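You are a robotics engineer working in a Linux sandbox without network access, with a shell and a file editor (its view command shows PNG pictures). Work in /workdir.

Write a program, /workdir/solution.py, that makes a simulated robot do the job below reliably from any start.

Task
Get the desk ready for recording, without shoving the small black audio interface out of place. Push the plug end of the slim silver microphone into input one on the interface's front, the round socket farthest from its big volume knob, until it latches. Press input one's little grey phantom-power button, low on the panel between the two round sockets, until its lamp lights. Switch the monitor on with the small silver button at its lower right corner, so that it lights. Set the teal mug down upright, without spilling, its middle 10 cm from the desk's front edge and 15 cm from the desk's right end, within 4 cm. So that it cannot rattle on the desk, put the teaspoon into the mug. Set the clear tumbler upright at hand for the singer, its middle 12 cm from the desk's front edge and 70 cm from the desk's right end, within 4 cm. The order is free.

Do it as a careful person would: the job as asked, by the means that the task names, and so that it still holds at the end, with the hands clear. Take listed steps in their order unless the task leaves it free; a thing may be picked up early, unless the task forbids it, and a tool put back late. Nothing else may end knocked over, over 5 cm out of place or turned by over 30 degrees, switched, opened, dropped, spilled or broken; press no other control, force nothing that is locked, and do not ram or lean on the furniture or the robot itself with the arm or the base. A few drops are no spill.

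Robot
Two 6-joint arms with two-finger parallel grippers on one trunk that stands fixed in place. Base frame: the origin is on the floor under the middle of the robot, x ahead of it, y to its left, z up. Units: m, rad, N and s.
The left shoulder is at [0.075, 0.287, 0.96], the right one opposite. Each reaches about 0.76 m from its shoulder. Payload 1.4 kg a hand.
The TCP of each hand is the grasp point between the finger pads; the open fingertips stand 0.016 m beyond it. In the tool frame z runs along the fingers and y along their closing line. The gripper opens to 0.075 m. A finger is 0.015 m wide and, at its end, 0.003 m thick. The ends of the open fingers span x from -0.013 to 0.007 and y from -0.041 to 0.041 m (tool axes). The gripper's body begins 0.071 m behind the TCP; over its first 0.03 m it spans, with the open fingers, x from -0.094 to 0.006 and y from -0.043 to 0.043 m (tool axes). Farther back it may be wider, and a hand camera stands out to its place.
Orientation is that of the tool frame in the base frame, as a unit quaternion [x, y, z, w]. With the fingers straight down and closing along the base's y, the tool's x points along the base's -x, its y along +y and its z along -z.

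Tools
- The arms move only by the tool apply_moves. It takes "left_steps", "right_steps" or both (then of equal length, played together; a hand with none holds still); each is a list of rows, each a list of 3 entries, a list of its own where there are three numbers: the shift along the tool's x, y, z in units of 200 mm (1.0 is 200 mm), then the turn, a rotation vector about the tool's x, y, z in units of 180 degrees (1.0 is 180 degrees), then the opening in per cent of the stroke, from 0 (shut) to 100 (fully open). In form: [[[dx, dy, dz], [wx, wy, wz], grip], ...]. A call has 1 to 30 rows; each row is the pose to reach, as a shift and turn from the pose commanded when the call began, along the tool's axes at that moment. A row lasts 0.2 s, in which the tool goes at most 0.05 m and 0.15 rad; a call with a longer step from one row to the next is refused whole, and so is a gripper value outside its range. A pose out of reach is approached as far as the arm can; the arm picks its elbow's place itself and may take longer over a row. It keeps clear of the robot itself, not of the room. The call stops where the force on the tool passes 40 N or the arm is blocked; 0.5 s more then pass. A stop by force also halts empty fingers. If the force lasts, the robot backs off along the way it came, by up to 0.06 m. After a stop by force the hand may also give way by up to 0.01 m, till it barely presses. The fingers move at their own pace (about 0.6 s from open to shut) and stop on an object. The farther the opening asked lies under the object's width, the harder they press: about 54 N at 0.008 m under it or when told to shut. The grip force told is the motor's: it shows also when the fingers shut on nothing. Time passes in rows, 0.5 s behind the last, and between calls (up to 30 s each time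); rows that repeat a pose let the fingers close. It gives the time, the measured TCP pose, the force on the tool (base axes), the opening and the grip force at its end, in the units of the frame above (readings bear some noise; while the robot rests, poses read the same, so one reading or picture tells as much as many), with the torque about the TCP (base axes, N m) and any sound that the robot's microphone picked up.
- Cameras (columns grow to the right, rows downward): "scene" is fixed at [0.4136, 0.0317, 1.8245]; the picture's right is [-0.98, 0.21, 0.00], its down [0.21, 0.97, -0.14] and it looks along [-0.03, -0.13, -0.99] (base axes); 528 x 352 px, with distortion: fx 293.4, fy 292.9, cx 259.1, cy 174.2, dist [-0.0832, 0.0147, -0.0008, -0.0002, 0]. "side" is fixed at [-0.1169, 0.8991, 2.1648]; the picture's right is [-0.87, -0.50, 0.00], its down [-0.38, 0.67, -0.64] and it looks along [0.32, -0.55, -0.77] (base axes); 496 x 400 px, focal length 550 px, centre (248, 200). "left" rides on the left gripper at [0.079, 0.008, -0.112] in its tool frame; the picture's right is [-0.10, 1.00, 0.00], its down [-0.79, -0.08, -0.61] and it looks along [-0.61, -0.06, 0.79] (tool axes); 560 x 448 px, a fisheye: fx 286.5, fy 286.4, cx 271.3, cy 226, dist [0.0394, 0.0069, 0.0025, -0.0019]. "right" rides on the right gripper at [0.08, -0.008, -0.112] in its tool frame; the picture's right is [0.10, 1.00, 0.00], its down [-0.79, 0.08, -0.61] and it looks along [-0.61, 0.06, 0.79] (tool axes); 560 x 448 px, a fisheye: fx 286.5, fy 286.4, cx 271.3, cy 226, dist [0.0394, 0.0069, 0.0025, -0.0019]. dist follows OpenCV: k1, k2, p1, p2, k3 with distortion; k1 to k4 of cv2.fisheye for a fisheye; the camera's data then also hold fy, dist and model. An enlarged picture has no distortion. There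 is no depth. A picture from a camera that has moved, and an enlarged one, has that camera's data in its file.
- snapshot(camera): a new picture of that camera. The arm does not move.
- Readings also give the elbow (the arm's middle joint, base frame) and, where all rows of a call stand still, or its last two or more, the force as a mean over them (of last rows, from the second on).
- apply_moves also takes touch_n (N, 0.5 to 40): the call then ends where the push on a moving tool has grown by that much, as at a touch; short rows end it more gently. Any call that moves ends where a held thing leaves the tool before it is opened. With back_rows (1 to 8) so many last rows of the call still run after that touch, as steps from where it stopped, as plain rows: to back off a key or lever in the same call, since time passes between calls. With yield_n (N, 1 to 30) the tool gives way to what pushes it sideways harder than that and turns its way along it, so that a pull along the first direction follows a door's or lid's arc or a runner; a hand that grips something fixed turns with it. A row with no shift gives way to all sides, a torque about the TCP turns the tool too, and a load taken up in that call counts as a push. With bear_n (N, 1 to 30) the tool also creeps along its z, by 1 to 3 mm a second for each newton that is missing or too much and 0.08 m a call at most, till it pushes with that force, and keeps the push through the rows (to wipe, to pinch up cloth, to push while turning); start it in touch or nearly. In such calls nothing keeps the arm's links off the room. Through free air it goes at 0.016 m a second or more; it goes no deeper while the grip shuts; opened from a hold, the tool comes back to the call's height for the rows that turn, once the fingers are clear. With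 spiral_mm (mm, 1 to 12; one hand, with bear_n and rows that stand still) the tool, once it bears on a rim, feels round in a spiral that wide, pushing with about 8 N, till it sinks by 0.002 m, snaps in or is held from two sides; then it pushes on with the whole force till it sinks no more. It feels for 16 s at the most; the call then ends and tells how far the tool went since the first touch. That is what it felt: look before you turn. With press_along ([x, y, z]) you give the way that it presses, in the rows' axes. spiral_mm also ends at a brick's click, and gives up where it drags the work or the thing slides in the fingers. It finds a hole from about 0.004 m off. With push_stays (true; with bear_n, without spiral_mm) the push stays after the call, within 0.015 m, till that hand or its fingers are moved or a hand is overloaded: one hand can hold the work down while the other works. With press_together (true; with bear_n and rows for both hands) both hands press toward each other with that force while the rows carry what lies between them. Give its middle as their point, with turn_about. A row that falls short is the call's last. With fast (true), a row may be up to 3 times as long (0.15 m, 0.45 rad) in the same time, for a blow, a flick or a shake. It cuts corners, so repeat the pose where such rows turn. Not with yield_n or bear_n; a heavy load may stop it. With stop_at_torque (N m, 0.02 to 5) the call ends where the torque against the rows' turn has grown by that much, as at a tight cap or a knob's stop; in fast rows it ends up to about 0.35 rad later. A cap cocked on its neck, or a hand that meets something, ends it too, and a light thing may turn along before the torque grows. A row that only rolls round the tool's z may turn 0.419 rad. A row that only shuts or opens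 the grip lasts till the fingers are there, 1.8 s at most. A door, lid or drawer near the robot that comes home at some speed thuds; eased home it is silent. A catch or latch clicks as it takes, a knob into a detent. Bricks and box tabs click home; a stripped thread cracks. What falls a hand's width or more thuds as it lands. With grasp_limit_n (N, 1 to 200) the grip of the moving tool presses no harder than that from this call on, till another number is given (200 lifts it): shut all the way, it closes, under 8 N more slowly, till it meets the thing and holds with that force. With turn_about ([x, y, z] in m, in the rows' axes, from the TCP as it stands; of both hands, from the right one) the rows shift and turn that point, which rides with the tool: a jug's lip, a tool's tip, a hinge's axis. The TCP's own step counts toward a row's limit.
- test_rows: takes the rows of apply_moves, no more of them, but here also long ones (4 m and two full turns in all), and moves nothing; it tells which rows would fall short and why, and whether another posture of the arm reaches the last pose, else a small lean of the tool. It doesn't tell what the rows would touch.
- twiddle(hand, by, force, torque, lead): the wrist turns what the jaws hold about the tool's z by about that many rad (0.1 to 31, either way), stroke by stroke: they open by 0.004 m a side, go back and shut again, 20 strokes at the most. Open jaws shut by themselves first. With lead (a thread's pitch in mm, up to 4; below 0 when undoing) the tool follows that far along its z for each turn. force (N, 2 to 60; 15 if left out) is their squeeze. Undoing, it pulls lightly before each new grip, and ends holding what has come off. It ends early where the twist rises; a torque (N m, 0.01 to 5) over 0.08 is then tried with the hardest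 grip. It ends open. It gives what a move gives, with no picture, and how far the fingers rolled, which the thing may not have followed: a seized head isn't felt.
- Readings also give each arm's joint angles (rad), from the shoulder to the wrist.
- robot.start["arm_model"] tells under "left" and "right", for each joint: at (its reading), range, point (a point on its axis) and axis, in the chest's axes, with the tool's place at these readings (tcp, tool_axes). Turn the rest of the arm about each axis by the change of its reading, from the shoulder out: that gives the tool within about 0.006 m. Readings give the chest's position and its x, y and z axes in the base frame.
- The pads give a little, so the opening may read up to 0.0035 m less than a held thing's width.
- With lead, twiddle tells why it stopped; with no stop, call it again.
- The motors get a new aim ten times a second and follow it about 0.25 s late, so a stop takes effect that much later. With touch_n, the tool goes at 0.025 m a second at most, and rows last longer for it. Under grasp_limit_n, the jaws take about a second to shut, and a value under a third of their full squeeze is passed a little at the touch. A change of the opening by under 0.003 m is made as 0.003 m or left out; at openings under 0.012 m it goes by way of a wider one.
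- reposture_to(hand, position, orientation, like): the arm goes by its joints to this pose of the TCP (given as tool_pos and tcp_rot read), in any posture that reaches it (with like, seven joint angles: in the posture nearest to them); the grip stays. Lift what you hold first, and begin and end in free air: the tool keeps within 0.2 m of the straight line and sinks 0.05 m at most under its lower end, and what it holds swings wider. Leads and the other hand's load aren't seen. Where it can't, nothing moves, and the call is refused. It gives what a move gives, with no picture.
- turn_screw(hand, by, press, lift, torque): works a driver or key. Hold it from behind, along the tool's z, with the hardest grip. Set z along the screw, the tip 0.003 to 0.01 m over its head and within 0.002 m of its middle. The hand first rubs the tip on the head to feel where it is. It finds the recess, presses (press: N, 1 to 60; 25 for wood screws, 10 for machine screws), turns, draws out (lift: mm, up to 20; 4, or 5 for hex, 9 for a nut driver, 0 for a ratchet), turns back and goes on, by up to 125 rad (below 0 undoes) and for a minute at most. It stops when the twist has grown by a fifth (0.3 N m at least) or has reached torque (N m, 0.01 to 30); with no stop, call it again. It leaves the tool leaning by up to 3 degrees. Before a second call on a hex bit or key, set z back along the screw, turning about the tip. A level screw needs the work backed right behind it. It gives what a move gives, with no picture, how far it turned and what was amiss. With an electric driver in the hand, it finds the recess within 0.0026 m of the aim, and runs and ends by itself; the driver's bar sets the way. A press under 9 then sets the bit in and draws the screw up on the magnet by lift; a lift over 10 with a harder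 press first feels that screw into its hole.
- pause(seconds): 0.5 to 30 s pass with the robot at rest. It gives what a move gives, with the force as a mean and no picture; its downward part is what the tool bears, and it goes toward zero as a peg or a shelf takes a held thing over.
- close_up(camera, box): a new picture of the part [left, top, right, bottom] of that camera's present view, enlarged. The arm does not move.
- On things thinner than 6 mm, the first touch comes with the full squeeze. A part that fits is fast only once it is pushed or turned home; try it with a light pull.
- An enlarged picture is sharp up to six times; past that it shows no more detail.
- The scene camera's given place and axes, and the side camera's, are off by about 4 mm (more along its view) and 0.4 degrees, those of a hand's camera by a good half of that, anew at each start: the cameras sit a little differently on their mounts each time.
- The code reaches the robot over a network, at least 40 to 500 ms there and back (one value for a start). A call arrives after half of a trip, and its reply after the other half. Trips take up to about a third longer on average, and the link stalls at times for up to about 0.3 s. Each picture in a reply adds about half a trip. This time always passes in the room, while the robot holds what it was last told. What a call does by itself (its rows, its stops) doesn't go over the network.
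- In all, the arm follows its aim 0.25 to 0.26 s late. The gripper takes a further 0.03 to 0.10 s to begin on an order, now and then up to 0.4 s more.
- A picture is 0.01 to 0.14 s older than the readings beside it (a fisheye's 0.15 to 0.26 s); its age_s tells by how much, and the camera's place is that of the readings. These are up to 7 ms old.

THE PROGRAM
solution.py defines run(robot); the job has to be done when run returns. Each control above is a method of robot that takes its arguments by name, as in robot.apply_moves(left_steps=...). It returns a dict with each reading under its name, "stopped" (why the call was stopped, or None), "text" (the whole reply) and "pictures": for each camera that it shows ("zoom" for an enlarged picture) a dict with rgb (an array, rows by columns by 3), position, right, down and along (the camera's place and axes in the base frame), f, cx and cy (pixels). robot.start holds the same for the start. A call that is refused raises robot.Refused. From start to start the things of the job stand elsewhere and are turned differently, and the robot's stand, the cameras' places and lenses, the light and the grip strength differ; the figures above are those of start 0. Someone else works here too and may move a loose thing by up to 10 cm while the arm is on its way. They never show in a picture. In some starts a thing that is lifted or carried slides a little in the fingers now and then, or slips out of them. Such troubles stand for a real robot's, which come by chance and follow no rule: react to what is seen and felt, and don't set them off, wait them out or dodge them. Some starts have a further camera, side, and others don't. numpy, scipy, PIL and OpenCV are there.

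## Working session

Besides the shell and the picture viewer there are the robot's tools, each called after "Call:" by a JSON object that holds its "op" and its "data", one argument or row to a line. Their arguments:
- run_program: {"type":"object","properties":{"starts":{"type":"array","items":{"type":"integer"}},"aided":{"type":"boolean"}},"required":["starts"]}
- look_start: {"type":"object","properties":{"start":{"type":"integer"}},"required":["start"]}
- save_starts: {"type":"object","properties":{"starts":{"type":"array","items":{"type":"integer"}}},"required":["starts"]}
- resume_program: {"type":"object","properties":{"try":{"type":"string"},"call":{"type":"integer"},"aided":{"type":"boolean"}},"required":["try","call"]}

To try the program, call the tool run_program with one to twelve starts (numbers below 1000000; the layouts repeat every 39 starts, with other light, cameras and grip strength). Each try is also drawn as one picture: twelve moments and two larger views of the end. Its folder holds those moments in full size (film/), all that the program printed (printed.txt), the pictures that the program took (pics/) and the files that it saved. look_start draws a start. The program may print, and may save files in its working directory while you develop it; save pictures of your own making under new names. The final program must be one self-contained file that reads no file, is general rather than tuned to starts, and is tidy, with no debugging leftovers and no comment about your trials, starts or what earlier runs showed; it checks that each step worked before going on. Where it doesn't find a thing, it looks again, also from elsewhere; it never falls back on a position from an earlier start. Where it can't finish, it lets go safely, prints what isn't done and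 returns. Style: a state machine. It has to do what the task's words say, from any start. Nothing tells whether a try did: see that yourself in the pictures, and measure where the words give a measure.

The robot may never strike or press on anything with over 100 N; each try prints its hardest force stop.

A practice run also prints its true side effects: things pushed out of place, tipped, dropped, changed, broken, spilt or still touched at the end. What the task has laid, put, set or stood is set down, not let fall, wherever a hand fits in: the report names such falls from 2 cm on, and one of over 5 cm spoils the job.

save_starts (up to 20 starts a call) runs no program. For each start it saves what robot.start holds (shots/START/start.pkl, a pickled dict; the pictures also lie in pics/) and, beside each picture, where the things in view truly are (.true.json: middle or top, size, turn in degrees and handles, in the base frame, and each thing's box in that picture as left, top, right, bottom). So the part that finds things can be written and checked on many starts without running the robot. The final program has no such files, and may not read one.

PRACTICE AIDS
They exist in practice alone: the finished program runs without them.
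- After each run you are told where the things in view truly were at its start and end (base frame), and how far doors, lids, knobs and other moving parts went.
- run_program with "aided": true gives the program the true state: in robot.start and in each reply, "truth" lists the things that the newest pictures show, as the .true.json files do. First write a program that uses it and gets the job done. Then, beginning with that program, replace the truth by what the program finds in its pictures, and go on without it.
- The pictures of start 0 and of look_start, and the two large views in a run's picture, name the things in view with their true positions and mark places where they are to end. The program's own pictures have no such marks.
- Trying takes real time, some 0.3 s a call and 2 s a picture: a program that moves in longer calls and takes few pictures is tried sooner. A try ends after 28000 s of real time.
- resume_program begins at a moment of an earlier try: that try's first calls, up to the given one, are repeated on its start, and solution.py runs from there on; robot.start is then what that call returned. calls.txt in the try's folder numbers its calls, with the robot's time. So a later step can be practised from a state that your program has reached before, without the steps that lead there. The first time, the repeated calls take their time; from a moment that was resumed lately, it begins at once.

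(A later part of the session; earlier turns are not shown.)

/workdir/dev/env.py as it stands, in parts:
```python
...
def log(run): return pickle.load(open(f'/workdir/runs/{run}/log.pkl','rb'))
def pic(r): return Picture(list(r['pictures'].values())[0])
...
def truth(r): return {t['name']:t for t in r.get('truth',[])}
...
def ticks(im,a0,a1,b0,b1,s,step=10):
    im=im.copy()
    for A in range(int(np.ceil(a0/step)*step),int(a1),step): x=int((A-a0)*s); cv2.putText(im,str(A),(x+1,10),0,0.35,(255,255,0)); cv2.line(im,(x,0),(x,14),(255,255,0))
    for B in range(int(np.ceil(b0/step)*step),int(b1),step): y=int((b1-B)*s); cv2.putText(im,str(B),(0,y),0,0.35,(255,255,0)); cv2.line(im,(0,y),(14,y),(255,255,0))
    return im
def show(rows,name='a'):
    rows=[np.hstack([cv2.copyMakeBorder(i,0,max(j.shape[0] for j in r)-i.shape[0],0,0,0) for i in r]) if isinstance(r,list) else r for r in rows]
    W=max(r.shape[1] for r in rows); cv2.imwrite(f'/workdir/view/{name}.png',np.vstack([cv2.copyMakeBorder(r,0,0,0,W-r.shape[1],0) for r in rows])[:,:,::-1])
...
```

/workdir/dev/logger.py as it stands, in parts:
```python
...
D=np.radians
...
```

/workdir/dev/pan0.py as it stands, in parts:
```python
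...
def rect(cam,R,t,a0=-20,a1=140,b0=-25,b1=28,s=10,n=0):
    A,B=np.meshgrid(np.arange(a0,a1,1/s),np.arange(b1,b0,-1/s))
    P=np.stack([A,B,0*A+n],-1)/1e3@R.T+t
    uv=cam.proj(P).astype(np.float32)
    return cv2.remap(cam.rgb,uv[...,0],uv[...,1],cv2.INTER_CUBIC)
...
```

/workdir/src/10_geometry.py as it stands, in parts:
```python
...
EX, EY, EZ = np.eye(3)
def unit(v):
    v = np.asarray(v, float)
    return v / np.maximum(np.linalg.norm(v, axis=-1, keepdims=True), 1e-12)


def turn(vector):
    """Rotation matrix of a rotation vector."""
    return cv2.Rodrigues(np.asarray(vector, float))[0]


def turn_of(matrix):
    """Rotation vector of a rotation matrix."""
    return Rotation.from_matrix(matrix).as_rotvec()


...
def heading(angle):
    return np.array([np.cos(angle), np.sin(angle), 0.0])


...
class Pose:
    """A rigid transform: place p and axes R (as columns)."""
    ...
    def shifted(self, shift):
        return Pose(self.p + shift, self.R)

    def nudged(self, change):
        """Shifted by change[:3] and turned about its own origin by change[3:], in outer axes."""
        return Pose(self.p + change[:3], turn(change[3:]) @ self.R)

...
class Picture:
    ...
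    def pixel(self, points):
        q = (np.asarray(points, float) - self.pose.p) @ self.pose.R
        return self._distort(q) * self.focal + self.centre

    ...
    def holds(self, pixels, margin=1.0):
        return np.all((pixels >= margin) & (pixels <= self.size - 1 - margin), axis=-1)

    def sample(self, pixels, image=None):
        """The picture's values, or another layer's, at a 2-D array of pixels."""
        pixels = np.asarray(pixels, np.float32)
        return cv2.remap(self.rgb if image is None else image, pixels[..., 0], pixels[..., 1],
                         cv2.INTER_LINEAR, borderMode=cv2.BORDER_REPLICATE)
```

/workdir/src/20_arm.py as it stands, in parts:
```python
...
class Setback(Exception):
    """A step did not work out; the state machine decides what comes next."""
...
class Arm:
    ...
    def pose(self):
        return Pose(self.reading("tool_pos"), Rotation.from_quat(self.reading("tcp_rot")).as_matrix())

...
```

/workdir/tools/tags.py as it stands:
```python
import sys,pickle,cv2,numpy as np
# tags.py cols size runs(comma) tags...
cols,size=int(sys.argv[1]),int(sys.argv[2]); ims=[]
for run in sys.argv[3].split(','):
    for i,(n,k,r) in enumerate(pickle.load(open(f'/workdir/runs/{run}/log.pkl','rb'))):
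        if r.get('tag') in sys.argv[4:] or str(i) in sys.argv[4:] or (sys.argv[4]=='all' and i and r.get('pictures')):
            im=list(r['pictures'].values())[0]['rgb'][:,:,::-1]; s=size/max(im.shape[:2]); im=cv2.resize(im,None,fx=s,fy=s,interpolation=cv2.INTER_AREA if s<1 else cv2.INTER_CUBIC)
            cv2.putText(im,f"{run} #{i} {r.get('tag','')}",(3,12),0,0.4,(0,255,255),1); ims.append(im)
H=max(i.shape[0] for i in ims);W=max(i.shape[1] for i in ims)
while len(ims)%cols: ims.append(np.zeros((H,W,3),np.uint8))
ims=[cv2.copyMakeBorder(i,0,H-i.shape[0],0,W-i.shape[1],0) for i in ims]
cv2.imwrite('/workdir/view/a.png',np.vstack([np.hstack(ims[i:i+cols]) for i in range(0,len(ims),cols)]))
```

View /workdir/start0/pics/000_scene.png

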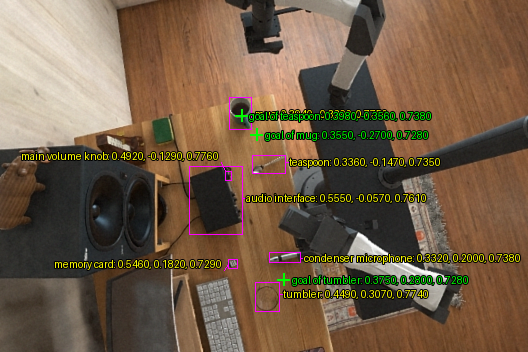

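View /workdir/start0/pics/000_side.png

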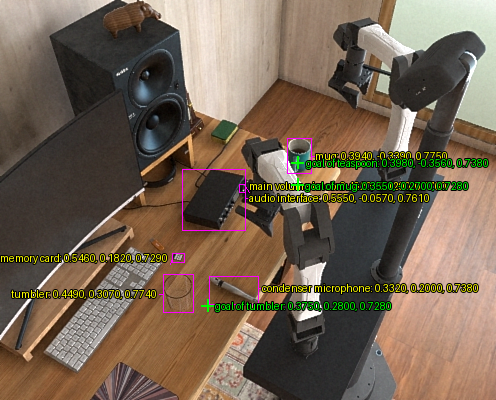

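```bash
cd /workdir && python tools/tags.py 3 480 007_start0,007_start11 mon 48 && cat runs/007_start0/calls.txt | tail -30 && python - <<'E'
exec(open('dev/env.py').read())
L=log('007_start0')
for t in L[0][2]['truth']: print(t)
print([k for k in L[-3][2]]); print(L[-3][2]['text'])
E
```

```text
10 13.0 s close_up
11 18.2 s apply_moves
12 19.8 s apply_moves
13 20.1 s snapshot
14 20.5 s close_up
15 22.0 s apply_moves
16 24.8 s apply_moves
17 25.0 s snapshot
18 25.4 s close_up
19 26.7 s apply_moves
20 29.8 s apply_moves
21 33.9 s apply_moves
22 35.3 s apply_moves
23 35.6 s snapshot
24 36.0 s close_up
25 39.2 s apply_moves
26 39.5 s close_up
27 41.6 s apply_moves
28 46.0 s apply_moves
29 47.3 s apply_moves
30 47.6 s snapshot
31 48.1 s close_up
32 49.8 s apply_moves
33 50.1 s snapshot
34 50.5 s close_up
35 52.6 s apply_moves
36 54.8 s apply_moves
37 57.2 s apply_moves
38 57.4 s snapshot
39 57.8 s close_up
{'name': 'audio interface', 'centre': [0.555, -0.057, 0.761], 'size': [0.213, 0.043, 0.129], 'yaw': -84.0, 'tilt': 81, 'foot_top_z': [0.728, 0.795]}
{'name': 'mug', 'centre': [0.394, -0.339, 0.775], 'size': [0.116, 0.078, 0.095], 'yaw': 103.0, 'tilt': 0, 'foot_top_z': [0.728, 0.823], 'handles': [[0.382, -0.286, 0.783]]}
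{'name': 'desk front', 'top': [0.385, 0.25, 0.728], 'size': [1.22, 0.22], 'yaw': -90.0}
{'name': 'teaspoon', 'centre': [0.336, -0.147, 0.735], 'size': [0.14, 0.029, 0.014], 'yaw': 14.0, 'tilt': 0, 'foot_top_z': [0.728, 0.742], 'handles': [[0.317, -0.152, 0.735]]}
{'name': 'tumbler', 'centre': [0.449, 0.307, 0.774], 'size': [0.08, 0.078, 0.092], 'yaw': -91.0, 'tilt': 0, 'foot_top_z': [0.728, 0.82]}
{'name': 'condenser microphone', 'centre': [0.332, 0.2, 0.738], 'size': [0.02, 0.021, 0.16], 'yaw': -90.0, 'tilt': 90, 'foot_top_z': [0.726, 0.75]}
{'name': 'input one gain knob', 'centre': [0.48, 0.003, 0.78], 'handles': [[0.479, 0.003, 0.78]], 'moves': 'turns', 'axis': [0.98, 0.1, -0.16], 'pivot': [0.486, 0.004, 0.779], 'now': 0.0, 'shut_open': [0.0, 270.0]}
{'name': 'input two gain knob', 'centre': [0.484, -0.04, 0.781], 'handles': [[0.483, -0.04, 0.781]], 'moves': 'turns', 'axis': [0.98, 0.1, -0.16], 'pivot': [0.491, -0.039, 0.78], 'now': 0.0, 'shut_open': [0.0, 270.0]}
{'name': 'monitor mix knob', 'centre': [0.487, -0.059, 0.78], 'handles': [[0.486, -0.059, 0.78]], 'moves': 'turns', 'axis': [0.98, 0.1, -0.16], 'pivot': [0.493, -0.058, 0.779], 'now': 135.0, 'shut_open': [0.0, 270.0]}
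{'name': 'main volume knob', 'centre': [0.492, -0.129, 0.776], 'handles': [[0.491, -0.13, 0.776]], 'moves': 'turns', 'axis': [0.98, 0.1, -0.16], 'pivot': [0.499, -0.129, 0.775], 'now': 45.0, 'shut_open': [0.0, 270.0]}
{'name': 'memory card', 'centre': [0.546, 0.182, 0.729], 'size': [0.024, 0.002, 0.032], 'yaw': -78.0, 'tilt': 90, 'foot_top_z': [0.728, 0.73]}
{'name': 'headphone volume knob', 'centre': [0.497, -0.158, 0.783], 'handles': [[0.496, -0.158, 0.783]], 'moves': 'turns', 'axis': [0.98, 0.1, -0.16], 'pivot': [0.503, -0.157, 0.782], 'now': 0.0, 'shut_open': [0.0, 270.0]}
{'name': 'headphone plug', 'centre': [0.502, -0.158, 0.755], 'size': [0.01, 0.03, 0.046], 'yaw': -84.0, 'tilt': 78, 'foot_top_z': [0.736, 0.774]}
['stopped', 'text', 'time', 'left_tool_pos', 'left_tcp_rot', 'left_wrist_force', 'left_moment', 'left_gripper_width', 'left_gripper_force', 'left_joint angles', 'left_elbow', 'right_tool_pos', 'right_tcp_rot', 'right_wrist_force', 'right_moment', 'right_gripper_width', 'right_gripper_force', 'right_joint angles', 'right_elbow', "left joints allow a turn about the tool's z of", 'chest position', 'chest axes', 'truth', 'pictures']
time: 57.2
left_tool_pos: [0.4265, 0.0067, 0.782]
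left_tcp_rot: [-0.485, 0.719, -0.357, 0.347]
left_wrist_force: [-1.0, 0.5, 2.4]
left_moment: [0.05, 0.07, 0.0]
left_gripper_width: 0.0
left_gripper_force: 39.5
left_joint angles: [0.749, 0.73, 0.0, 2.375, -0.935, 2.032, 1.688]
left_elbow: [0.204, 0.1668, 1.157]
right_tool_pos: [0.1993, -0.6, 1.0008]
right_tcp_rot: [0.472, 0.864, -0.085, 0.154]
right_wrist_force: [-0.5, 1.5, -0.5]
right_moment: [-0.03, 0.01, 0.01]
right_gripper_width: 0.0749
right_gripper_force: 0.0
right_joint angles: [-1.141, 0.066, 0.0, 1.672, 1.052, 1.524, -0.133]
right_elbow: [0.076, -0.3338, 1.223]
left joints allow a turn about the tool's z of: [3.84, -0.349]
chest position: [0.0, 0.0, 0.9601]
chest axes: [[1.0, 0.0, 0.0], [0.0, 1.0, 0.0], [0.0, 0.0, 1.0]]
```

View /workdir/view/a.png

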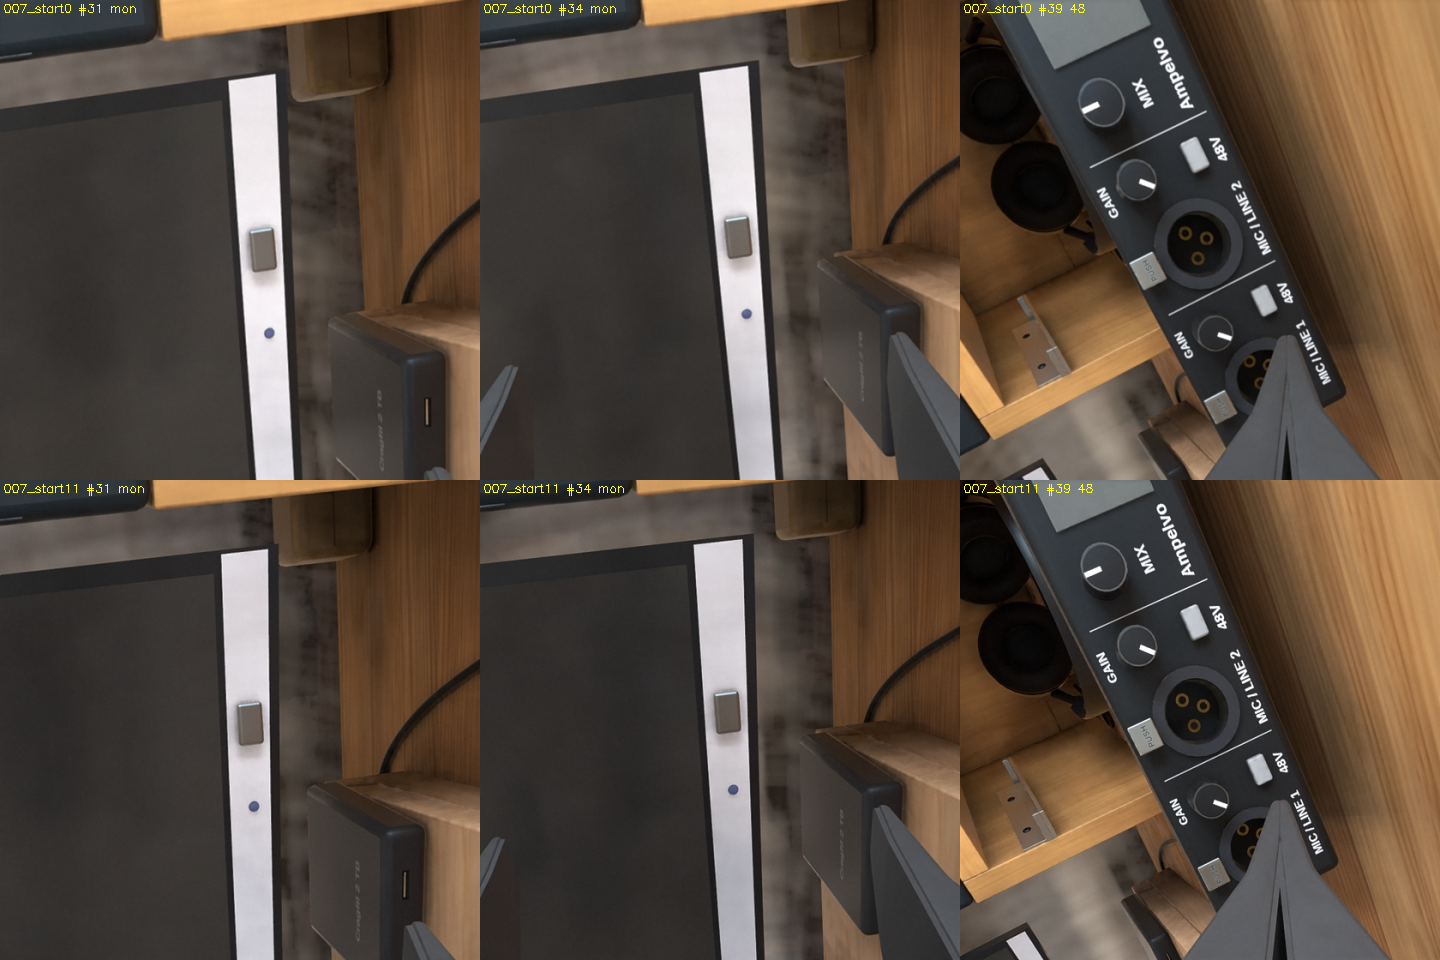

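```bash
cd /workdir && cat dev/pan2.py; python tools/tags.py 4 370 005_start3,006_start0 all; 
```

```text
import sys; sys.path.insert(0,'/workdir/dev')
from pan1 import *
V=pickle.load(open('/workdir/dev/V.pkl','rb'))
V=[V[i] for i in range(20)]
n=9
def ba(V,W0):
    def f(x):
        X=np.c_[x[:2*n].reshape(n,2),np.zeros(n)]; r=[]
        for i,(cam,R,t,uv,ok) in enumerate(V):
            y=x[2*n+6*i:][:6]; r.append((cam.proj(X/1e3@(rv(y[:3])@R).T+t+y[3:]/1e3)-uv[:n])[ok[:n]].ravel())
        r.append(100*np.r_[X[0,:2]-W0[0,:2],X[4,:2]-X[0,:2]-[43,0],(X[6,:2]-X[2,:2]-[43,0])*0.01,(X[7,:2]-X[3,:2]-[43,0])*0.01])
        return np.concatenate(r)
    x=least_squares(f,np.r_[W0[:n,:2].ravel(),np.zeros(6*len(V))],loss='cauchy',f_scale=0.15).x
    print('res',np.median(np.abs(f(x))),f(x).std())
    return x[:2*n].reshape(n,2),[(c,rv(x[2*n+6*i:][:3])@R,t+x[2*n+6*i+3:][:3]/1e3,uv,ok) for i,(c,R,t,uv,ok) in enumerate(V)]
X,V=ba(V,W); print(X)
R0,t0=pickle.load(open('/workdir/dev/p0.pkl','rb'))
for c,R,t,uv,ok in V: print(np.degrees(logR(R@R0.T)).round(1),((t-t0)*1e3).round(1))
# plane sweep: median image at heights
def sweep(a0,a1,b0,b1,hs,sel):
    out=[]
    for h in hs:
        S=np.array([rect(c,R,t,a0,a1,b0,b1,12,h) for i,(c,R,t,uv,ok) in enumerate(V) if i in sel]).astype(np.float32)
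        im=S.mean(0).astype(np.uint8); cv2.putText(im,str(h),(2,12),0,0.45,(255,255,0)); out.append(im)
    return out
def tri(obs):
    A=sum(np.eye(3)-np.outer(d,d) for p,d in obs); b=sum((np.eye(3)-np.outer(d,d))@p for p,d in obs); x=np.linalg.solve(A,b)
    return x*1e3,np.median([np.linalg.norm(np.cross(x-p,d)) for p,d in obs])*1e3
def rayp(c,R,t,P):
    p=R.T@(c.p-t); return p,unit(np.array(P)/1e3-p)
# button top
for a in (22,65):
  obs=[]
  for c,R,t,uv,ok in V:
    im=rect(c,R,t,a-6,a+6,-13.5,-4,20,3).min(2).astype(float); m=(im>0.8*np.percentile(im,90)).astype(np.uint8)
    m=cv2.morphologyEx(m,cv2.MORPH_OPEN,np.ones((25,25),np.uint8)); ys,xs=np.nonzero(m)
    if 12000<len(xs)<17000: obs.append(rayp(c,R,t,[a-6+xs.mean()/20,-4-ys.mean()/20,3]))
  print('button',len(obs),tri(obs))
# pins
for a,b in ((-2.2,2.3),(5.8,2.3),(1.8,-2.6)):
  for h in (-9,):
    obs=[]
    for c,R,t,uv,ok in V:
        im=rect(c,R,t,a-3.2,a+3.2,b-3,b+3,20,h).astype(float); g=np.maximum(im[...,0]-im[...,2]-20,0); 
        if (g>5).sum()>2600:
            ys,xs=np.nonzero(g>0.3*g.max()); obs.append(rayp(c,R,t,[a-3.2+xs.mean()/20,b+3-ys.mean()/20,h]))
    print('pin',len(obs),tri(obs))
# ring circles
for rad,sg in ((12.1,-1),(8.75,1)):
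  obs=[];rr=[]
  for c,R,t,uv,ok in V[:10]+V[13:]:
    im=cv2.GaussianBlur(rect(c,R,t,-14,18,-16,16,20,1).astype(np.float32).mean(2),(0,0),2)
    ang=np.radians(np.r_[130:410:6]); r=np.arange(rad-1,rad+1,0.05)
    pr=cv2.remap(im,((1.8+14+np.outer(np.cos(ang),r))*20).astype(np.float32),((16-np.outer(np.sin(ang),r))*20).astype(np.float32),1)
    e=r[np.argmax(sg*np.diff(pr,axis=1),1)]+0.025
    x=least_squares(lambda x:x[0]*np.cos(ang)+x[1]*np.sin(ang)+x[2]-e,[0,0,rad],loss='cauchy',f_scale=0.1).x
    obs.append(rayp(c,R,t,[1.8+x[0],x[1],1])); rr.append(x[2])
  print('ring',tri(obs),np.median(rr))
pickle.dump((X,V),open('/workdir/dev/V2.pkl','wb'))
S=sweep(-14,32,-20,22,[0,1.5,3,4.5,6,8,12,-9],range(20))
cv2.imwrite('/workdir/view/a.png',cv2.resize(np.vstack([np.hstack(S[:4]),np.hstack(S[4:])])[:,:,::-1],None,fx=0.6,fy=0.6,interpolation=cv2.INTER_AREA))
```

View /workdir/view/a.png

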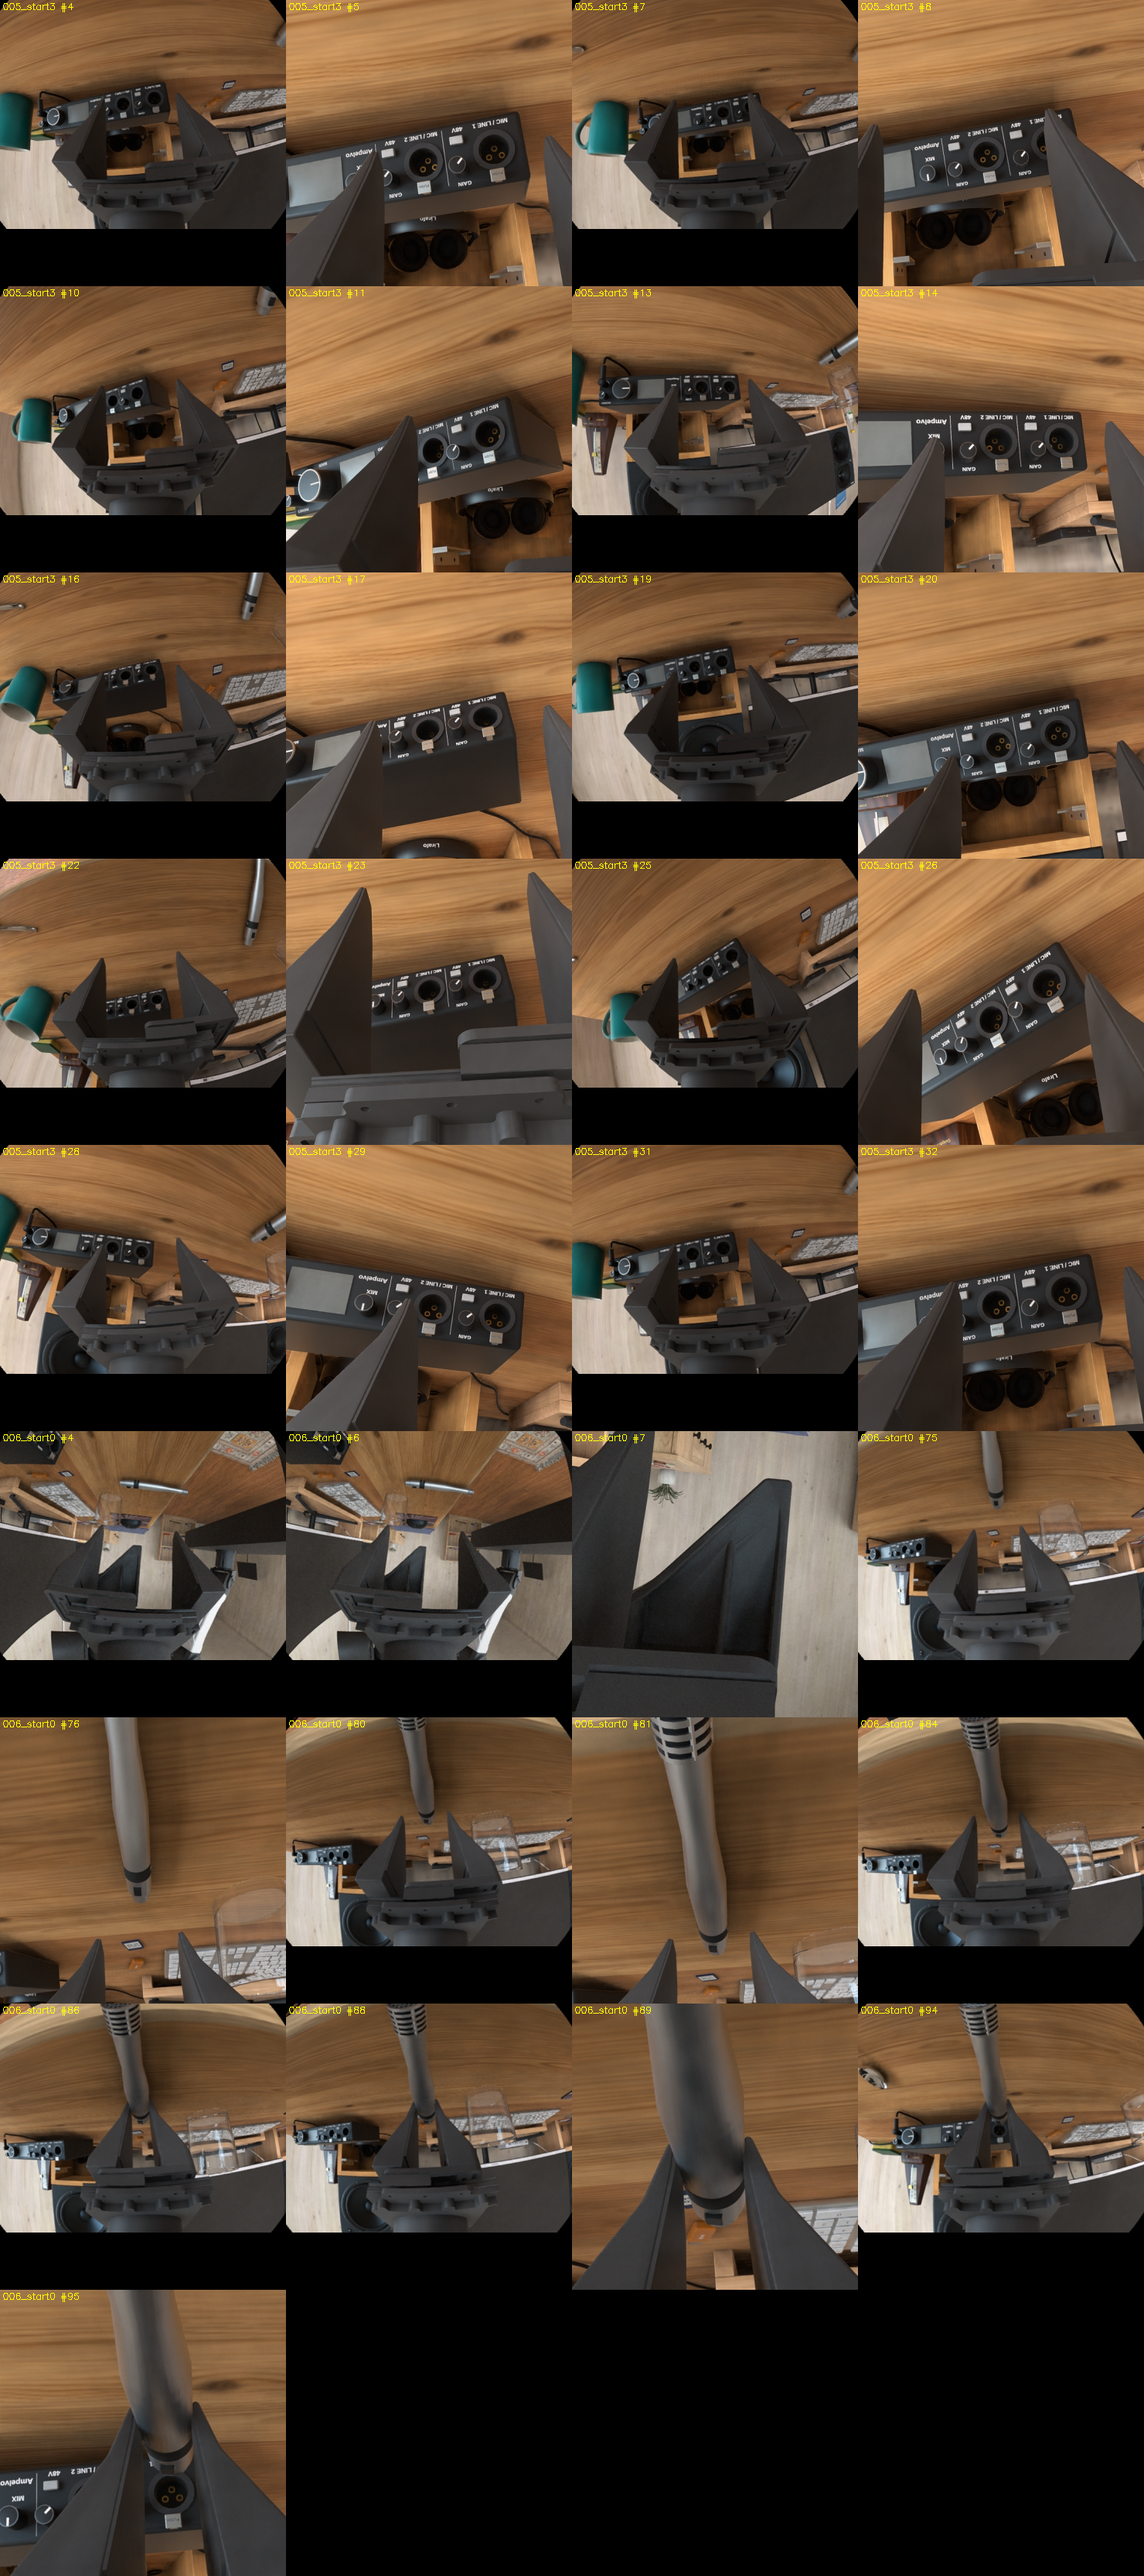

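```bash
cd /workdir && cat > dev/pm.py <<'E'
exec(open('dev/env.py').read())
sys.path.insert(0,'dev'); import core
print(cv2.__version__)
X,V=pickle.load(open('dev/V2.pkl','rb'))
from pan1 import rect
S=np.array([rect(c,R,t,-16,144,-22,22,9,0) for c,R,t,uv,ok in V]).astype(np.float32)
M=np.percentile(S,70,axis=0).astype(np.uint8)
cv2.imwrite('view/panel_mean.png',M[:,:,::-1])
show([ticks(M,-17.6,142.4,-22.35,21.65,9,5)])
R0,t0=pickle.load(open('/workdir/dev/p0.pkl','rb')); print(R0,t0)
for c,R,t,uv,ok in V[:10]: print((R@[0.0016,0.00035,0]+t), R[:,0], R[:,2])
E
python dev/pm.py
```

```text
4.12.0
[[ 0.1078  0.1673 -0.98  ]
 [-0.9941  0.0295 -0.1043]
 [ 0.0115  0.9855  0.1695]] [0.4826 0.0268 0.7705]
[0.4836 0.025  0.7704] [ 0.0819 -0.9963  0.0254] [-0.9803 -0.0759  0.1825]
[0.4848 0.025  0.7708] [ 0.06   -0.9976  0.0358] [-0.9853 -0.0534  0.1622]
[0.4856 0.0257 0.7697] [ 0.0919 -0.9955  0.0242] [-0.9781 -0.0856  0.1899]
[0.4828 0.0246 0.7715] [ 0.0583 -0.9975  0.0388] [-0.9874 -0.0519  0.1494]
[0.4817 0.0248 0.7733] [ 0.1403 -0.9898 -0.0236] [-0.9791 -0.1423  0.1456]
[0.4838 0.0253 0.7706] [ 0.0919 -0.9956  0.0206] [-0.975  -0.0858  0.2049]
[0.4856 0.0256 0.7683] [ 0.0757 -0.9962  0.0422] [-0.9775 -0.0657  0.2004]
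[0.4845 0.0244 0.7716] [ 0.0854 -0.996   0.0265] [-0.98   -0.0792  0.1828]
[0.4864 0.0276 0.769 ] [ 0.0677 -0.9969  0.041 ] [-0.9776 -0.0581  0.2023]
[0.4839 0.0251 0.7704] [ 0.0848 -0.9961  0.0242] [-0.9795 -0.0789  0.1855]
```

View /workdir/view/a.png

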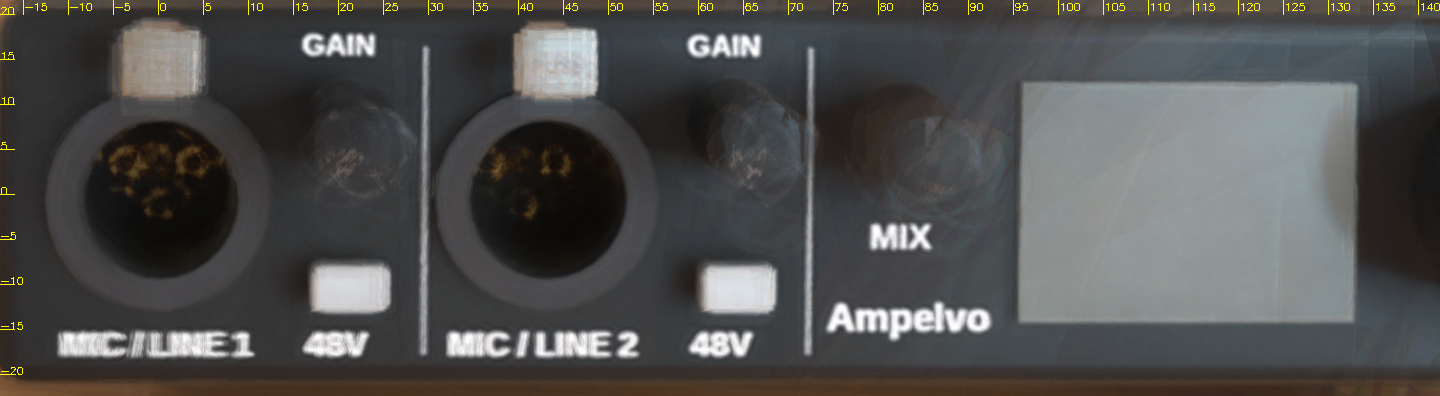

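```bash
cd /workdir && cat > src/30_panel.py <<'E'


# ---------------------------------------------------------------- the interface's front panel
# Panel axes: x to the right, y up, z out of the panel; the origin is the middle of socket one.

GRAIN = 5.0                                       # pixels a millimetre in a flattened patch
INPUT_PITCH = 43.0                                # mm from input one to input two
SOCKET_RIM = np.array([0.0, 0.0, 0.0014])
PHANTOM_BUTTON = np.array([0.0210, -0.0095, 0.0028])


def lattice(half_width, half_height, grain):
    """Millimetre coordinates of a patch's pixels, top row first."""
    x, y = (np.arange(-round(h * grain), round(h * grain) + 1) / grain for h in (half_width, half_height))
    return np.meshgrid(x, -y)


def flattened(picture, plane, half_width, half_height, grain, layer=None):
    """What the picture shows on a plane's x-y axes, and where it shows anything."""
    x, y = lattice(half_width, half_height, grain)
    pixels = picture.pixel(plane(np.stack([x, y, 0 * x], -1) / 1000))
    return picture.sample(pixels, layer), picture.holds(pixels)


def best_match(image, stamp):
    """Score of a stamp's best place in an image, and that place (right, up) from the middle."""
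    scores = cv2.matchTemplate(image, stamp, cv2.TM_CCOEFF_NORMED)
    _, score, _, (col, row) = cv2.minMaxLoc(scores)
    if not (0 < row < scores.shape[0] - 1 and 0 < col < scores.shape[1] - 1):
        return 0.0, np.zeros(2)
    across, down = scores[row, col - 1:col + 2], scores[row - 1:row + 2, col]
    fine = [0.5 * (s[0] - s[2]) / min(s[0] - 2 * s[1] + s[2], -1e-6) for s in (across, down)]
    return score, (np.array([col, row]) + fine - (np.array(scores.shape[::-1]) - 1) / 2) * [1, -1]


def lettering(text, width, height):
    ink = cv2.putText(np.zeros((90, 500), np.uint8), text, (10, 60), cv2.FONT_HERSHEY_SIMPLEX, 1.5, 255, 7)
    left, top, w, h = cv2.boundingRect(ink)
    x, y = lattice(width / 2 + 1, height / 2 + 1, GRAIN)
    cols, rows = left + (w - 1) * (0.5 + x / width), top + (h - 1) * (0.5 - y / height)
    soft = cv2.GaussianBlur(ink.astype(np.float32) / 255, (0, 0), 3.0)
    return cv2.remap(soft, cols.astype(np.float32), rows.astype(np.float32), cv2.INTER_LINEAR)


def outline(half_width, half_height, shade):
    x, y = lattice(half_width, half_height, GRAIN * 3)
    fine = cv2.GaussianBlur(shade(x, y).astype(np.float32), (0, 0), 3.0)
    return cv2.resize(fine, lattice(half_width, half_height, GRAIN)[0].shape[::-1], interpolation=cv2.INTER_AREA)


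def panel_marks():
    """Name, place (mm) and look of everything on the panel that is easy to tell."""
    def socket(x, y):
        return np.hypot(x, y) > 8.8

    def pin(x, y):
        return np.abs(np.hypot(x, y) - 1.3) < 0.4

    marks = {"maker": ((84.1, -13.9, 0), lettering("Ampelvo", 18.0, 4.0)),
             "mix": ((83.0, -4.8, 0), lettering("MIX", 6.6, 2.6))}
    for number, x in ((1, 0.0), (2, INPUT_PITCH)):
        marks.update({
            f"mic {number}": ((x - 6.9, -16.6, 0), lettering("MIC", 7.1, 2.7)),
            f"line {number}": ((x + 5.3, -16.6, 0), lettering(f"LINE {number}", 11.2, 2.7)),
            f"volts {number}": ((x + 20.0, -16.6, 0), lettering("48V", 6.7, 2.7)),
            f"gain {number}": ((x + 20.2, 16.7, 0), lettering("GAIN", 8.0, 2.6)),
            f"button {number}": ((x + 21.0, -9.5, 2.8), outline(5.5, 4, lambda x, y: (abs(x) < 4) & (abs(y) < 2.5))),
            f"tab {number}": ((x, 16.0, 6.0), outline(6, 5, lambda x, y: (abs(x) < 4.3) & (abs(y) < 3.5))),
            f"socket {number}": ((x, 3.0, 1.4), outline(10, 7, lambda x, y: socket(x, y + 3)))})
    return {name: (np.array(place, float) / 1000, stamp) for name, (place, stamp) in marks.items()}


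MARKS = panel_marks()


def panel_roughly(picture, guess, reach):
    """Slide, spin and scale the panel's print over the picture until it fits."""
    grain, half = 2.0, (62, 22)
    middle = np.array([0.040, 0.0, 0.0])
    model = np.zeros(lattice(*half, grain)[0].shape, np.float32)
    for name, (place, stamp) in MARKS.items():
        if not name.startswith(("socket", "tab")):
            small = cv2.resize(stamp, None, fx=grain / GRAIN, fy=grain / GRAIN, interpolation=cv2.INTER_AREA)
            centre = np.array(model.shape) / 2 + (place - middle)[1::-1] * [-1000, 1000] * grain
            row, col = np.round(centre - np.array(small.shape) / 2).astype(int)
            model[row:row + small.shape[0], col:col + small.shape[1]] += small
    model = cv2.GaussianBlur(model, (0, 0), 2.0)
    flat, seen = flattened(picture, guess.shifted(guess.R @ middle), half[0] + reach, half[1] + reach, grain)
    ink = cv2.morphologyEx(flat.min(2), cv2.MORPH_TOPHAT, np.ones((15, 15), np.uint8)) * seen
    ink = cv2.GaussianBlur(ink.astype(np.float32), (0, 0), 2.0)
    centre, trials = (np.array(ink.shape[::-1]) - 1) / 2, []
    for spin in range(-12, 13, 3):
        for scale in (0.86, 0.93, 1.0, 1.07, 1.15):
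            warp = cv2.getRotationMatrix2D(tuple(centre), -spin, 1 / scale)
            score, place = best_match(cv2.warpAffine(ink, warp, ink.shape[::-1]), model)
            trials.append((score, np.radians(spin), scale, *place))
    score, spin, scale, right, up = max(trials)
    R = guess.R @ turn(EZ * spin)
    apparent = guess(middle) + R @ [right, up, 0] * scale / grain / 1000
    return Pose(picture.pose.p + (apparent - picture.pose.p) / scale - R @ middle, R)


def panel_sightings(picture, panel, reach):
    """The marks that the picture shows near where they should be, with their pixels."""
    grey = np.sqrt(picture.rgb.astype(np.float32).min(2))
    found = {}
    for name, (place, stamp) in MARKS.items():
        plane = Pose(panel(place), panel.R)
        half = (np.array(stamp.shape[::-1]) - 1) / 2 / GRAIN + reach
        patch, seen = flattened(picture, plane, *half, GRAIN, grey)
        score, offset = best_match(patch, stamp)
        if score > 0.62 and seen.mean() > 0.9 and patch.std() > 0.5:
            found[name] = picture.pixel(plane(np.r_[offset / GRAIN / 1000, 0]))
    return found


def find_panel(picture, guess, reach=30, play=0.05):
    """The panel's pose by one picture; play (rad) is how far the guess's axes may be off."""
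    panel = panel_roughly(picture, guess, reach) if reach > 4 else guess
    for window in (4.0, 2.0, 1.2):
        found = panel_sightings(picture, panel, window)
        if len(found) < 4:
            raise Setback("the interface's panel is not in sight")
        places, pixels = np.array([MARKS[name][0] for name in found]), np.array(list(found.values()))
        per_mm = picture.focal[0] / np.linalg.norm(panel.p - picture.pose.p) / 1000

        def misses(change, panel=panel):
            moved = panel.nudged(change)
            off = (picture.pixel(moved(places)) - pixels) / per_mm
            return np.r_[off.ravel() / 0.12, turn_of(moved.R @ guess.R.T) / play]

        change = least_squares(misses, np.zeros(6), x_scale=[1e-3] * 3 + [0.02] * 3, loss="soft_l1").x
        good = np.linalg.norm(misses(change)[:-3].reshape(-1, 2), axis=1) < 4
        panel = panel.nudged(change)
    if good.sum() < 4 or np.ptp(places[good, 0]) < 0.03:
        raise Setback("the interface's panel is not clear to see")
    return panel
E
cat > dev/pt.py <<'E'
exec(open('dev/env.py').read())
def true_panel(T):
    g=T['input one gain knob']; n=-unit(g['axis']); a=unit(np.cross(EZ,n)); R=np.c_[a,np.cross(n,a),n]
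    return Pose(np.array(g['pivot'])-R@[0.021,0.0075,0.0],R)
views=[]
for run in ['005_start0','005_start3','006_start0','007_start0','007_start11']:
    Lg=log(run); T=truth(Lg[0][2]); 
    for n,k,r in Lg: T.update({k:v for k,v in truth(r).items() if k not in T})
    g=true_panel(T)
    for i,(n,k,r) in enumerate(Lg):
        if n=='close_up' and k['camera']=='left':
            p=pic(r)
            if p.holds(p.pixel(g.p)) and np.linalg.norm(g.p-p.pose.p)<0.27 and (g.p-p.pose.p)@g.R[:,2]<-0.1: views.append((run,i,p,g))
if __name__=='__main__':
  out=[]
  for run,i,p,g in views:
    t=time.time()
    try: P=find_panel(p,g)
    except Setback as e: print(run,i,e); continue
    t=time.time()-t; f=panel_sightings(p,P,1.2)
    print(run,i,((P.p-g.p)*1e3).round(1),np.degrees(turn_of(P.R@g.R.T)).round(1),len(f),round(t,2),[k for k in MARKS if k not in f])
    out.append((p,P,f))
  names=[k for k in MARKS if sum(k in f for _,_,f in out)>3]; X0=np.array([MARKS[k][0] for k in names])
  free=np.array([[1,1,X0[j,2]>0] for j in range(len(names))],bool)
  def F(x):
    X=X0+x[:X0.size].reshape(-1,3)*free; r=[]
    for v,(p,P,f) in enumerate(out):
        Q=P.nudged(x[X0.size+6*v:][:6]); s=p.focal[0]/np.linalg.norm(P.p-p.pose.p)/1000
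        idx=[j for j,k in enumerate(names) if k in f]
        r.append(((p.pixel(Q(X[idx]))-np.array([f[names[j]] for j in idx]))/s).ravel())
    I=names.index
    r.append(1e4*X[I('socket 1'),:2]-1e4*X0[I('socket 1'),:2])
    for k in names:
        if k.endswith('2') and not k.startswith('line'): r.append(3e3*(X[I(k)]-X[I(k[:-1]+'1')]-[0.043,0,0]))
    return np.concatenate(r)
  x=least_squares(F,np.zeros(X0.size+6*len(out)),x_scale=1e-3,loss='cauchy',f_scale=0.1,max_nfev=25).x
  print('res',np.median(np.abs(F(x))),np.percentile(np.abs(F(x)),[90,99]))
  for k,X in zip(names,X0+x[:X0.size].reshape(-1,3)*free): print(k,(X*1e3).round(2),sum(k in f for _,_,f in out))
E
python dev/pt.py
```

```text
005_start0 5 [-0.3  0.4 -0.4] [-0.6  0.4  0.5] 16 0.2 []
005_start0 8 [-0.2  0.2  0.5] [-0.6  0.1  1. ] 13 0.19 ['line 1', 'tab 1', 'socket 1']
005_start0 11 [ 1.4  1.8 -1. ] [-0.8  0.1  0.6] 13 0.19 ['maker', 'mix', 'button 2']
005_start0 14 [0.2 0.9 0.3] [-0.8  1.9  0.7] 16 0.19 []
005_start0 17 [0.8 2.6 0.4] [-0.6  1.1  0.6] 16 0.19 []
005_start0 20 [-0.3  0.8 -0.5] [-0.8 -0.3  0.8] 16 0.19 []
005_start0 23 [-0.2  1.8 -0.4] [-0.7  1.2  0.5] 16 0.19 []
005_start0 26 [ 0.4 -0.   1. ] [-0.8  0.4  0.3] 16 0.19 []
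005_start0 29 [ 0.8  2.8 -0.7] [-0.5  0.8  1.1] 15 0.19 ['gain 2']
005_start0 32 [-0.   0.5 -0.5] [-0.6  0.5  0.7] 15 0.19 ['mix']
005_start3 5 [-3.4 -8.5  3.5] [-3.4 -1.5  2. ] 15 0.19 ['mix']
005_start3 8 [-5.3 -8.2  2.1] [-3.7 -1.5  2.4] 13 0.19 ['mic 1', 'tab 1', 'socket 1']
005_start3 11 the interface's panel is not in sight
005_start3 14 [-3.2 -9.   0.6] [-3.6 -0.4  2.1] 16 0.19 []
005_start3 17 [ 0.6 -7.1  2.7] [-2.8 -1.1  2.4] 14 0.2 ['maker', 'mix']
005_start3 20 [-4.2 -8.7  5.4] [-4.  -2.2  1.7] 16 0.19 []
005_start3 23 [-2.2 -3.8  1.2] [-2.4 -0.8  2.5] 16 0.19 []
005_start3 26 [-2.7 -8.6  3.9] [-3.5 -1.4  1.8] 16 0.2 []
005_start3 29 [-1.1 -6.2  4.7] [-3.1 -1.6  2.7] 15 0.19 ['gain 2']
005_start3 32 [-3.3 -8.1  3.5] [-3.4 -1.6  2. ] 14 0.2 ['mix', 'button 2']
006_start0 95 [-0.4  2.  -0.1] [-0.5  0.1  1.6] 6 0.19 ['maker', 'mic 1', 'line 1', 'volts 1', 'gain 1', 'button 1', 'mic 2', 'gain 2', 'tab 2', 'socket 2']
007_start0 39 [ 0.4 -0.1 -4.1] [-0.8  1.1  1.2] 15 0.19 ['socket 1']
007_start11 39 [ 2.3 -3.5 -6.6] [ 0.4  0.9 -0.2] 15 0.19 ['socket 1']
res 0.011082961094124372 [0.0384 0.1211]
maker [ 83.78 -13.73   0.  ] 19
mix [82.83 -4.28  0.  ] 17
mic 1 [ -7.44 -16.32   0.  ] 20
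line 1 [  4.78 -16.36   0.  ] 20
volts 1 [ 19.72 -16.39   0.  ] 21
gain 1 [19.83 17.03  0.  ] 21
button 1 [21.04 -9.33  2.39] 21
tab 1 [ 0.08 16.29  5.68] 20
socket 1 [-0.   3.   1.1] 18
mic 2 [ 35.57 -16.32   0.  ] 21
line 2 [ 47.95 -16.34   0.  ] 22
volts 2 [ 62.72 -16.39   0.  ] 22
gain 2 [62.82 17.04  0.  ] 19
button 2 [64.04 -9.34  2.4 ] 20
tab 2 [43.08 16.27  5.68] 21
socket 2 [43.    3.01  1.1 ] 21
```

```bash
cd /workdir && python - <<'E'
import re
s=open('src/30_panel.py').read()
for a,b in [("(84.1, -13.9, 0)","(83.78, -13.73, 0)"),("(83.0, -4.8, 0)","(82.83, -4.28, 0)"),("x - 6.9, -16.6","x - 7.44, -16.32"),("x + 5.3, -16.6","x + 4.86, -16.35"),("x + 20.0, -16.6","x + 19.72, -16.39"),("x + 20.2, 16.7","x + 19.83, 17.03"),("x + 21.0, -9.5, 2.8","x + 21.04, -9.33, 2.4"),("(x, 16.0, 6.0)","(x + 0.08, 16.28, 5.7)"),("(x, 3.0, 1.4)","(x, 3.0, 1.1)"),("0.0014]","0.0011]"),("[0.0210, -0.0095, 0.0028]","[0.0210, -0.0093, 0.0024]")]:
    assert a in s,a; s=s.replace(a,b)
open('src/30_panel.py','w').write(s)
E
cat > dev/lay.py <<'E'
exec(open('dev/env.py').read())
def layout(s):
    T={}
    for f in sorted(glob.glob(f'/workdir/shots/{s}/pics/*.true.json')):
        j=json.load(open(f)); j=j if isinstance(j,list) else j.get('things',j.get('truth'))
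        for t in j: T.setdefault(t['name'],t)
    return T
if __name__=='__main__':
  im=np.full((560,1100,3),255,np.uint8); P=lambda p:(int(560-p[1]*1000),int(760-p[0]*1000))
  cv2.line(im,P((0.255,-0.42)),P((0.255,0.56)),(0,0,0)); cv2.line(im,P((0.255,-0.42)),P((0.76,-0.42)),(0,0,0))
  for s in range(39):
    T=layout(s); o=np.array(T['desk front']['top'])-[0.385,0.25,0.728]; C=lambda n:np.array(T[n]['centre'])-o if n in T else None
    m,t,sp,b,mic=[C(n) for n in('mug','tumbler','teaspoon','audio interface','condenser microphone')]
    if m is not None: cv2.circle(im,P(m),39,(0,150,150)); h=heading(D(T['mug']['yaw'])); cv2.line(im,P(m+0.039*h),P(m+0.076*h),(0,150,150)); cv2.putText(im,str(s),P(m),0,0.35,(0,100,100))
    if t is not None: cv2.circle(im,P(t),39,(0,0,255)); cv2.putText(im,str(s),P(t),0,0.35,(0,0,200))
    if sp is not None: h=heading(D(T['teaspoon']['yaw'])); cv2.line(im,P(sp-0.07*h),P(sp+0.07*h),(200,0,0)); cv2.circle(im,P(sp+0.055*h),5,(200,0,0)); cv2.putText(im,str(s),P(sp-0.07*h),0,0.35,(200,0,0))
    if b is not None: h=heading(D(T['audio interface']['yaw'])); g=np.cross(EZ,h); cv2.polylines(im,[np.array([P(b+0.1065*i*h+0.0645*j*g) for i,j in((1,1),(1,-1),(-1,-1),(-1,1))])],True,(0,0,0))
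    if mic is not None: cv2.line(im,P(mic-0.08*EX),P(mic+0.08*EX),(100,100,100),3)
    print(s,o[:2].round(2),T['audio interface']['yaw'],None if b is None else b[:2].round(3),end=' | ')
  for g in((0.355,-0.27),(0.375,0.28)): cv2.circle(im,P(g),39,(0,200,0),2)
  show([im])
E
python dev/lay.py
```

```text
0 [0. 0.] -84.0 [ 0.555 -0.057] | 1 [ 0.   -0.05] -79.0 [ 0.559 -0.061] | 2 [ 0.05 -0.05] -84.0 [ 0.555 -0.057] | 3 [0. 0.] -84.0 [ 0.555 -0.057] | 4 [0. 0.] -84.0 [ 0.555 -0.057] | 5 [0. 0.] -79.0 [ 0.559 -0.061] | 6 [0.05 0.  ] -84.0 [ 0.555 -0.057] | 7 [0. 0.] -79.0 [ 0.559 -0.061] | 8 [ 0.   -0.05] -84.0 [ 0.555 -0.057] | 9 [-0.05  0.  ] -84.0 [ 0.555 -0.057] | 10 [-0.05  0.05] -84.0 [ 0.555 -0.057] | 11 [0.1 0. ] -84.0 [ 0.555 -0.057] | 12 [ 0.05 -0.05] -84.0 [ 0.555 -0.057] | 13 [0. 0.] -84.0 [ 0.555 -0.057] | 14 [-0.05  0.05] -84.0 [ 0.555 -0.057] | 15 [0.05 0.  ] -84.0 [ 0.555 -0.057] | 16 [ 0.   -0.05] -84.0 [ 0.555 -0.057] | 17 [ 0.05 -0.05] -84.0 [ 0.555 -0.057] | 18 [0.05 0.05] -84.0 [ 0.555 -0.057] | 19 [0.1 0. ] -84.0 [ 0.555 -0.057] | 20 [-0.05  0.  ] -79.0 [ 0.559 -0.061] | 21 [-0.05  0.  ] -84.0 [ 0.555 -0.057] | 22 [0.05 0.05] -84.0 [ 0.555 -0.057] | 23 [0.05 0.  ] -84.0 [ 0.555 -0.057] | 24 [0.05 0.  ] -84.0 [ 0.555 -0.057] | 25 [ 0.05 -0.05] -84.0 [ 0.555 -0.057] | 26 [ 0.05 -0.05] -84.0 [ 0.555 -0.057] | 27 [0. 0.] -84.0 [ 0.555 -0.057] | 28 [0.05 0.  ] -79.0 [ 0.559 -0.061] | 29 [ 0.   -0.05] -79.0 [ 0.559 -0.061] | 30 [0.   0.05] -84.0 [ 0.555 -0.057] | 31 [ 0.   -0.05] -79.0 [ 0.559 -0.061] | 32 [-0.05  0.  ] -84.0 [ 0.555 -0.057] | 33 [0.   0.05] -84.0 [ 0.555 -0.057] | 34 [ 0.05 -0.05] -79.0 [ 0.559 -0.061] | 35 [-0.05  0.  ] -84.0 [ 0.555 -0.057] | 36 [0. 0.] -79.0 [ 0.559 -0.061] | 37 [0.   0.05] -84.0 [ 0.555 -0.057] | 38 [ 0.05 -0.05] -84.0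 [ 0.555 -0.057] | 
```

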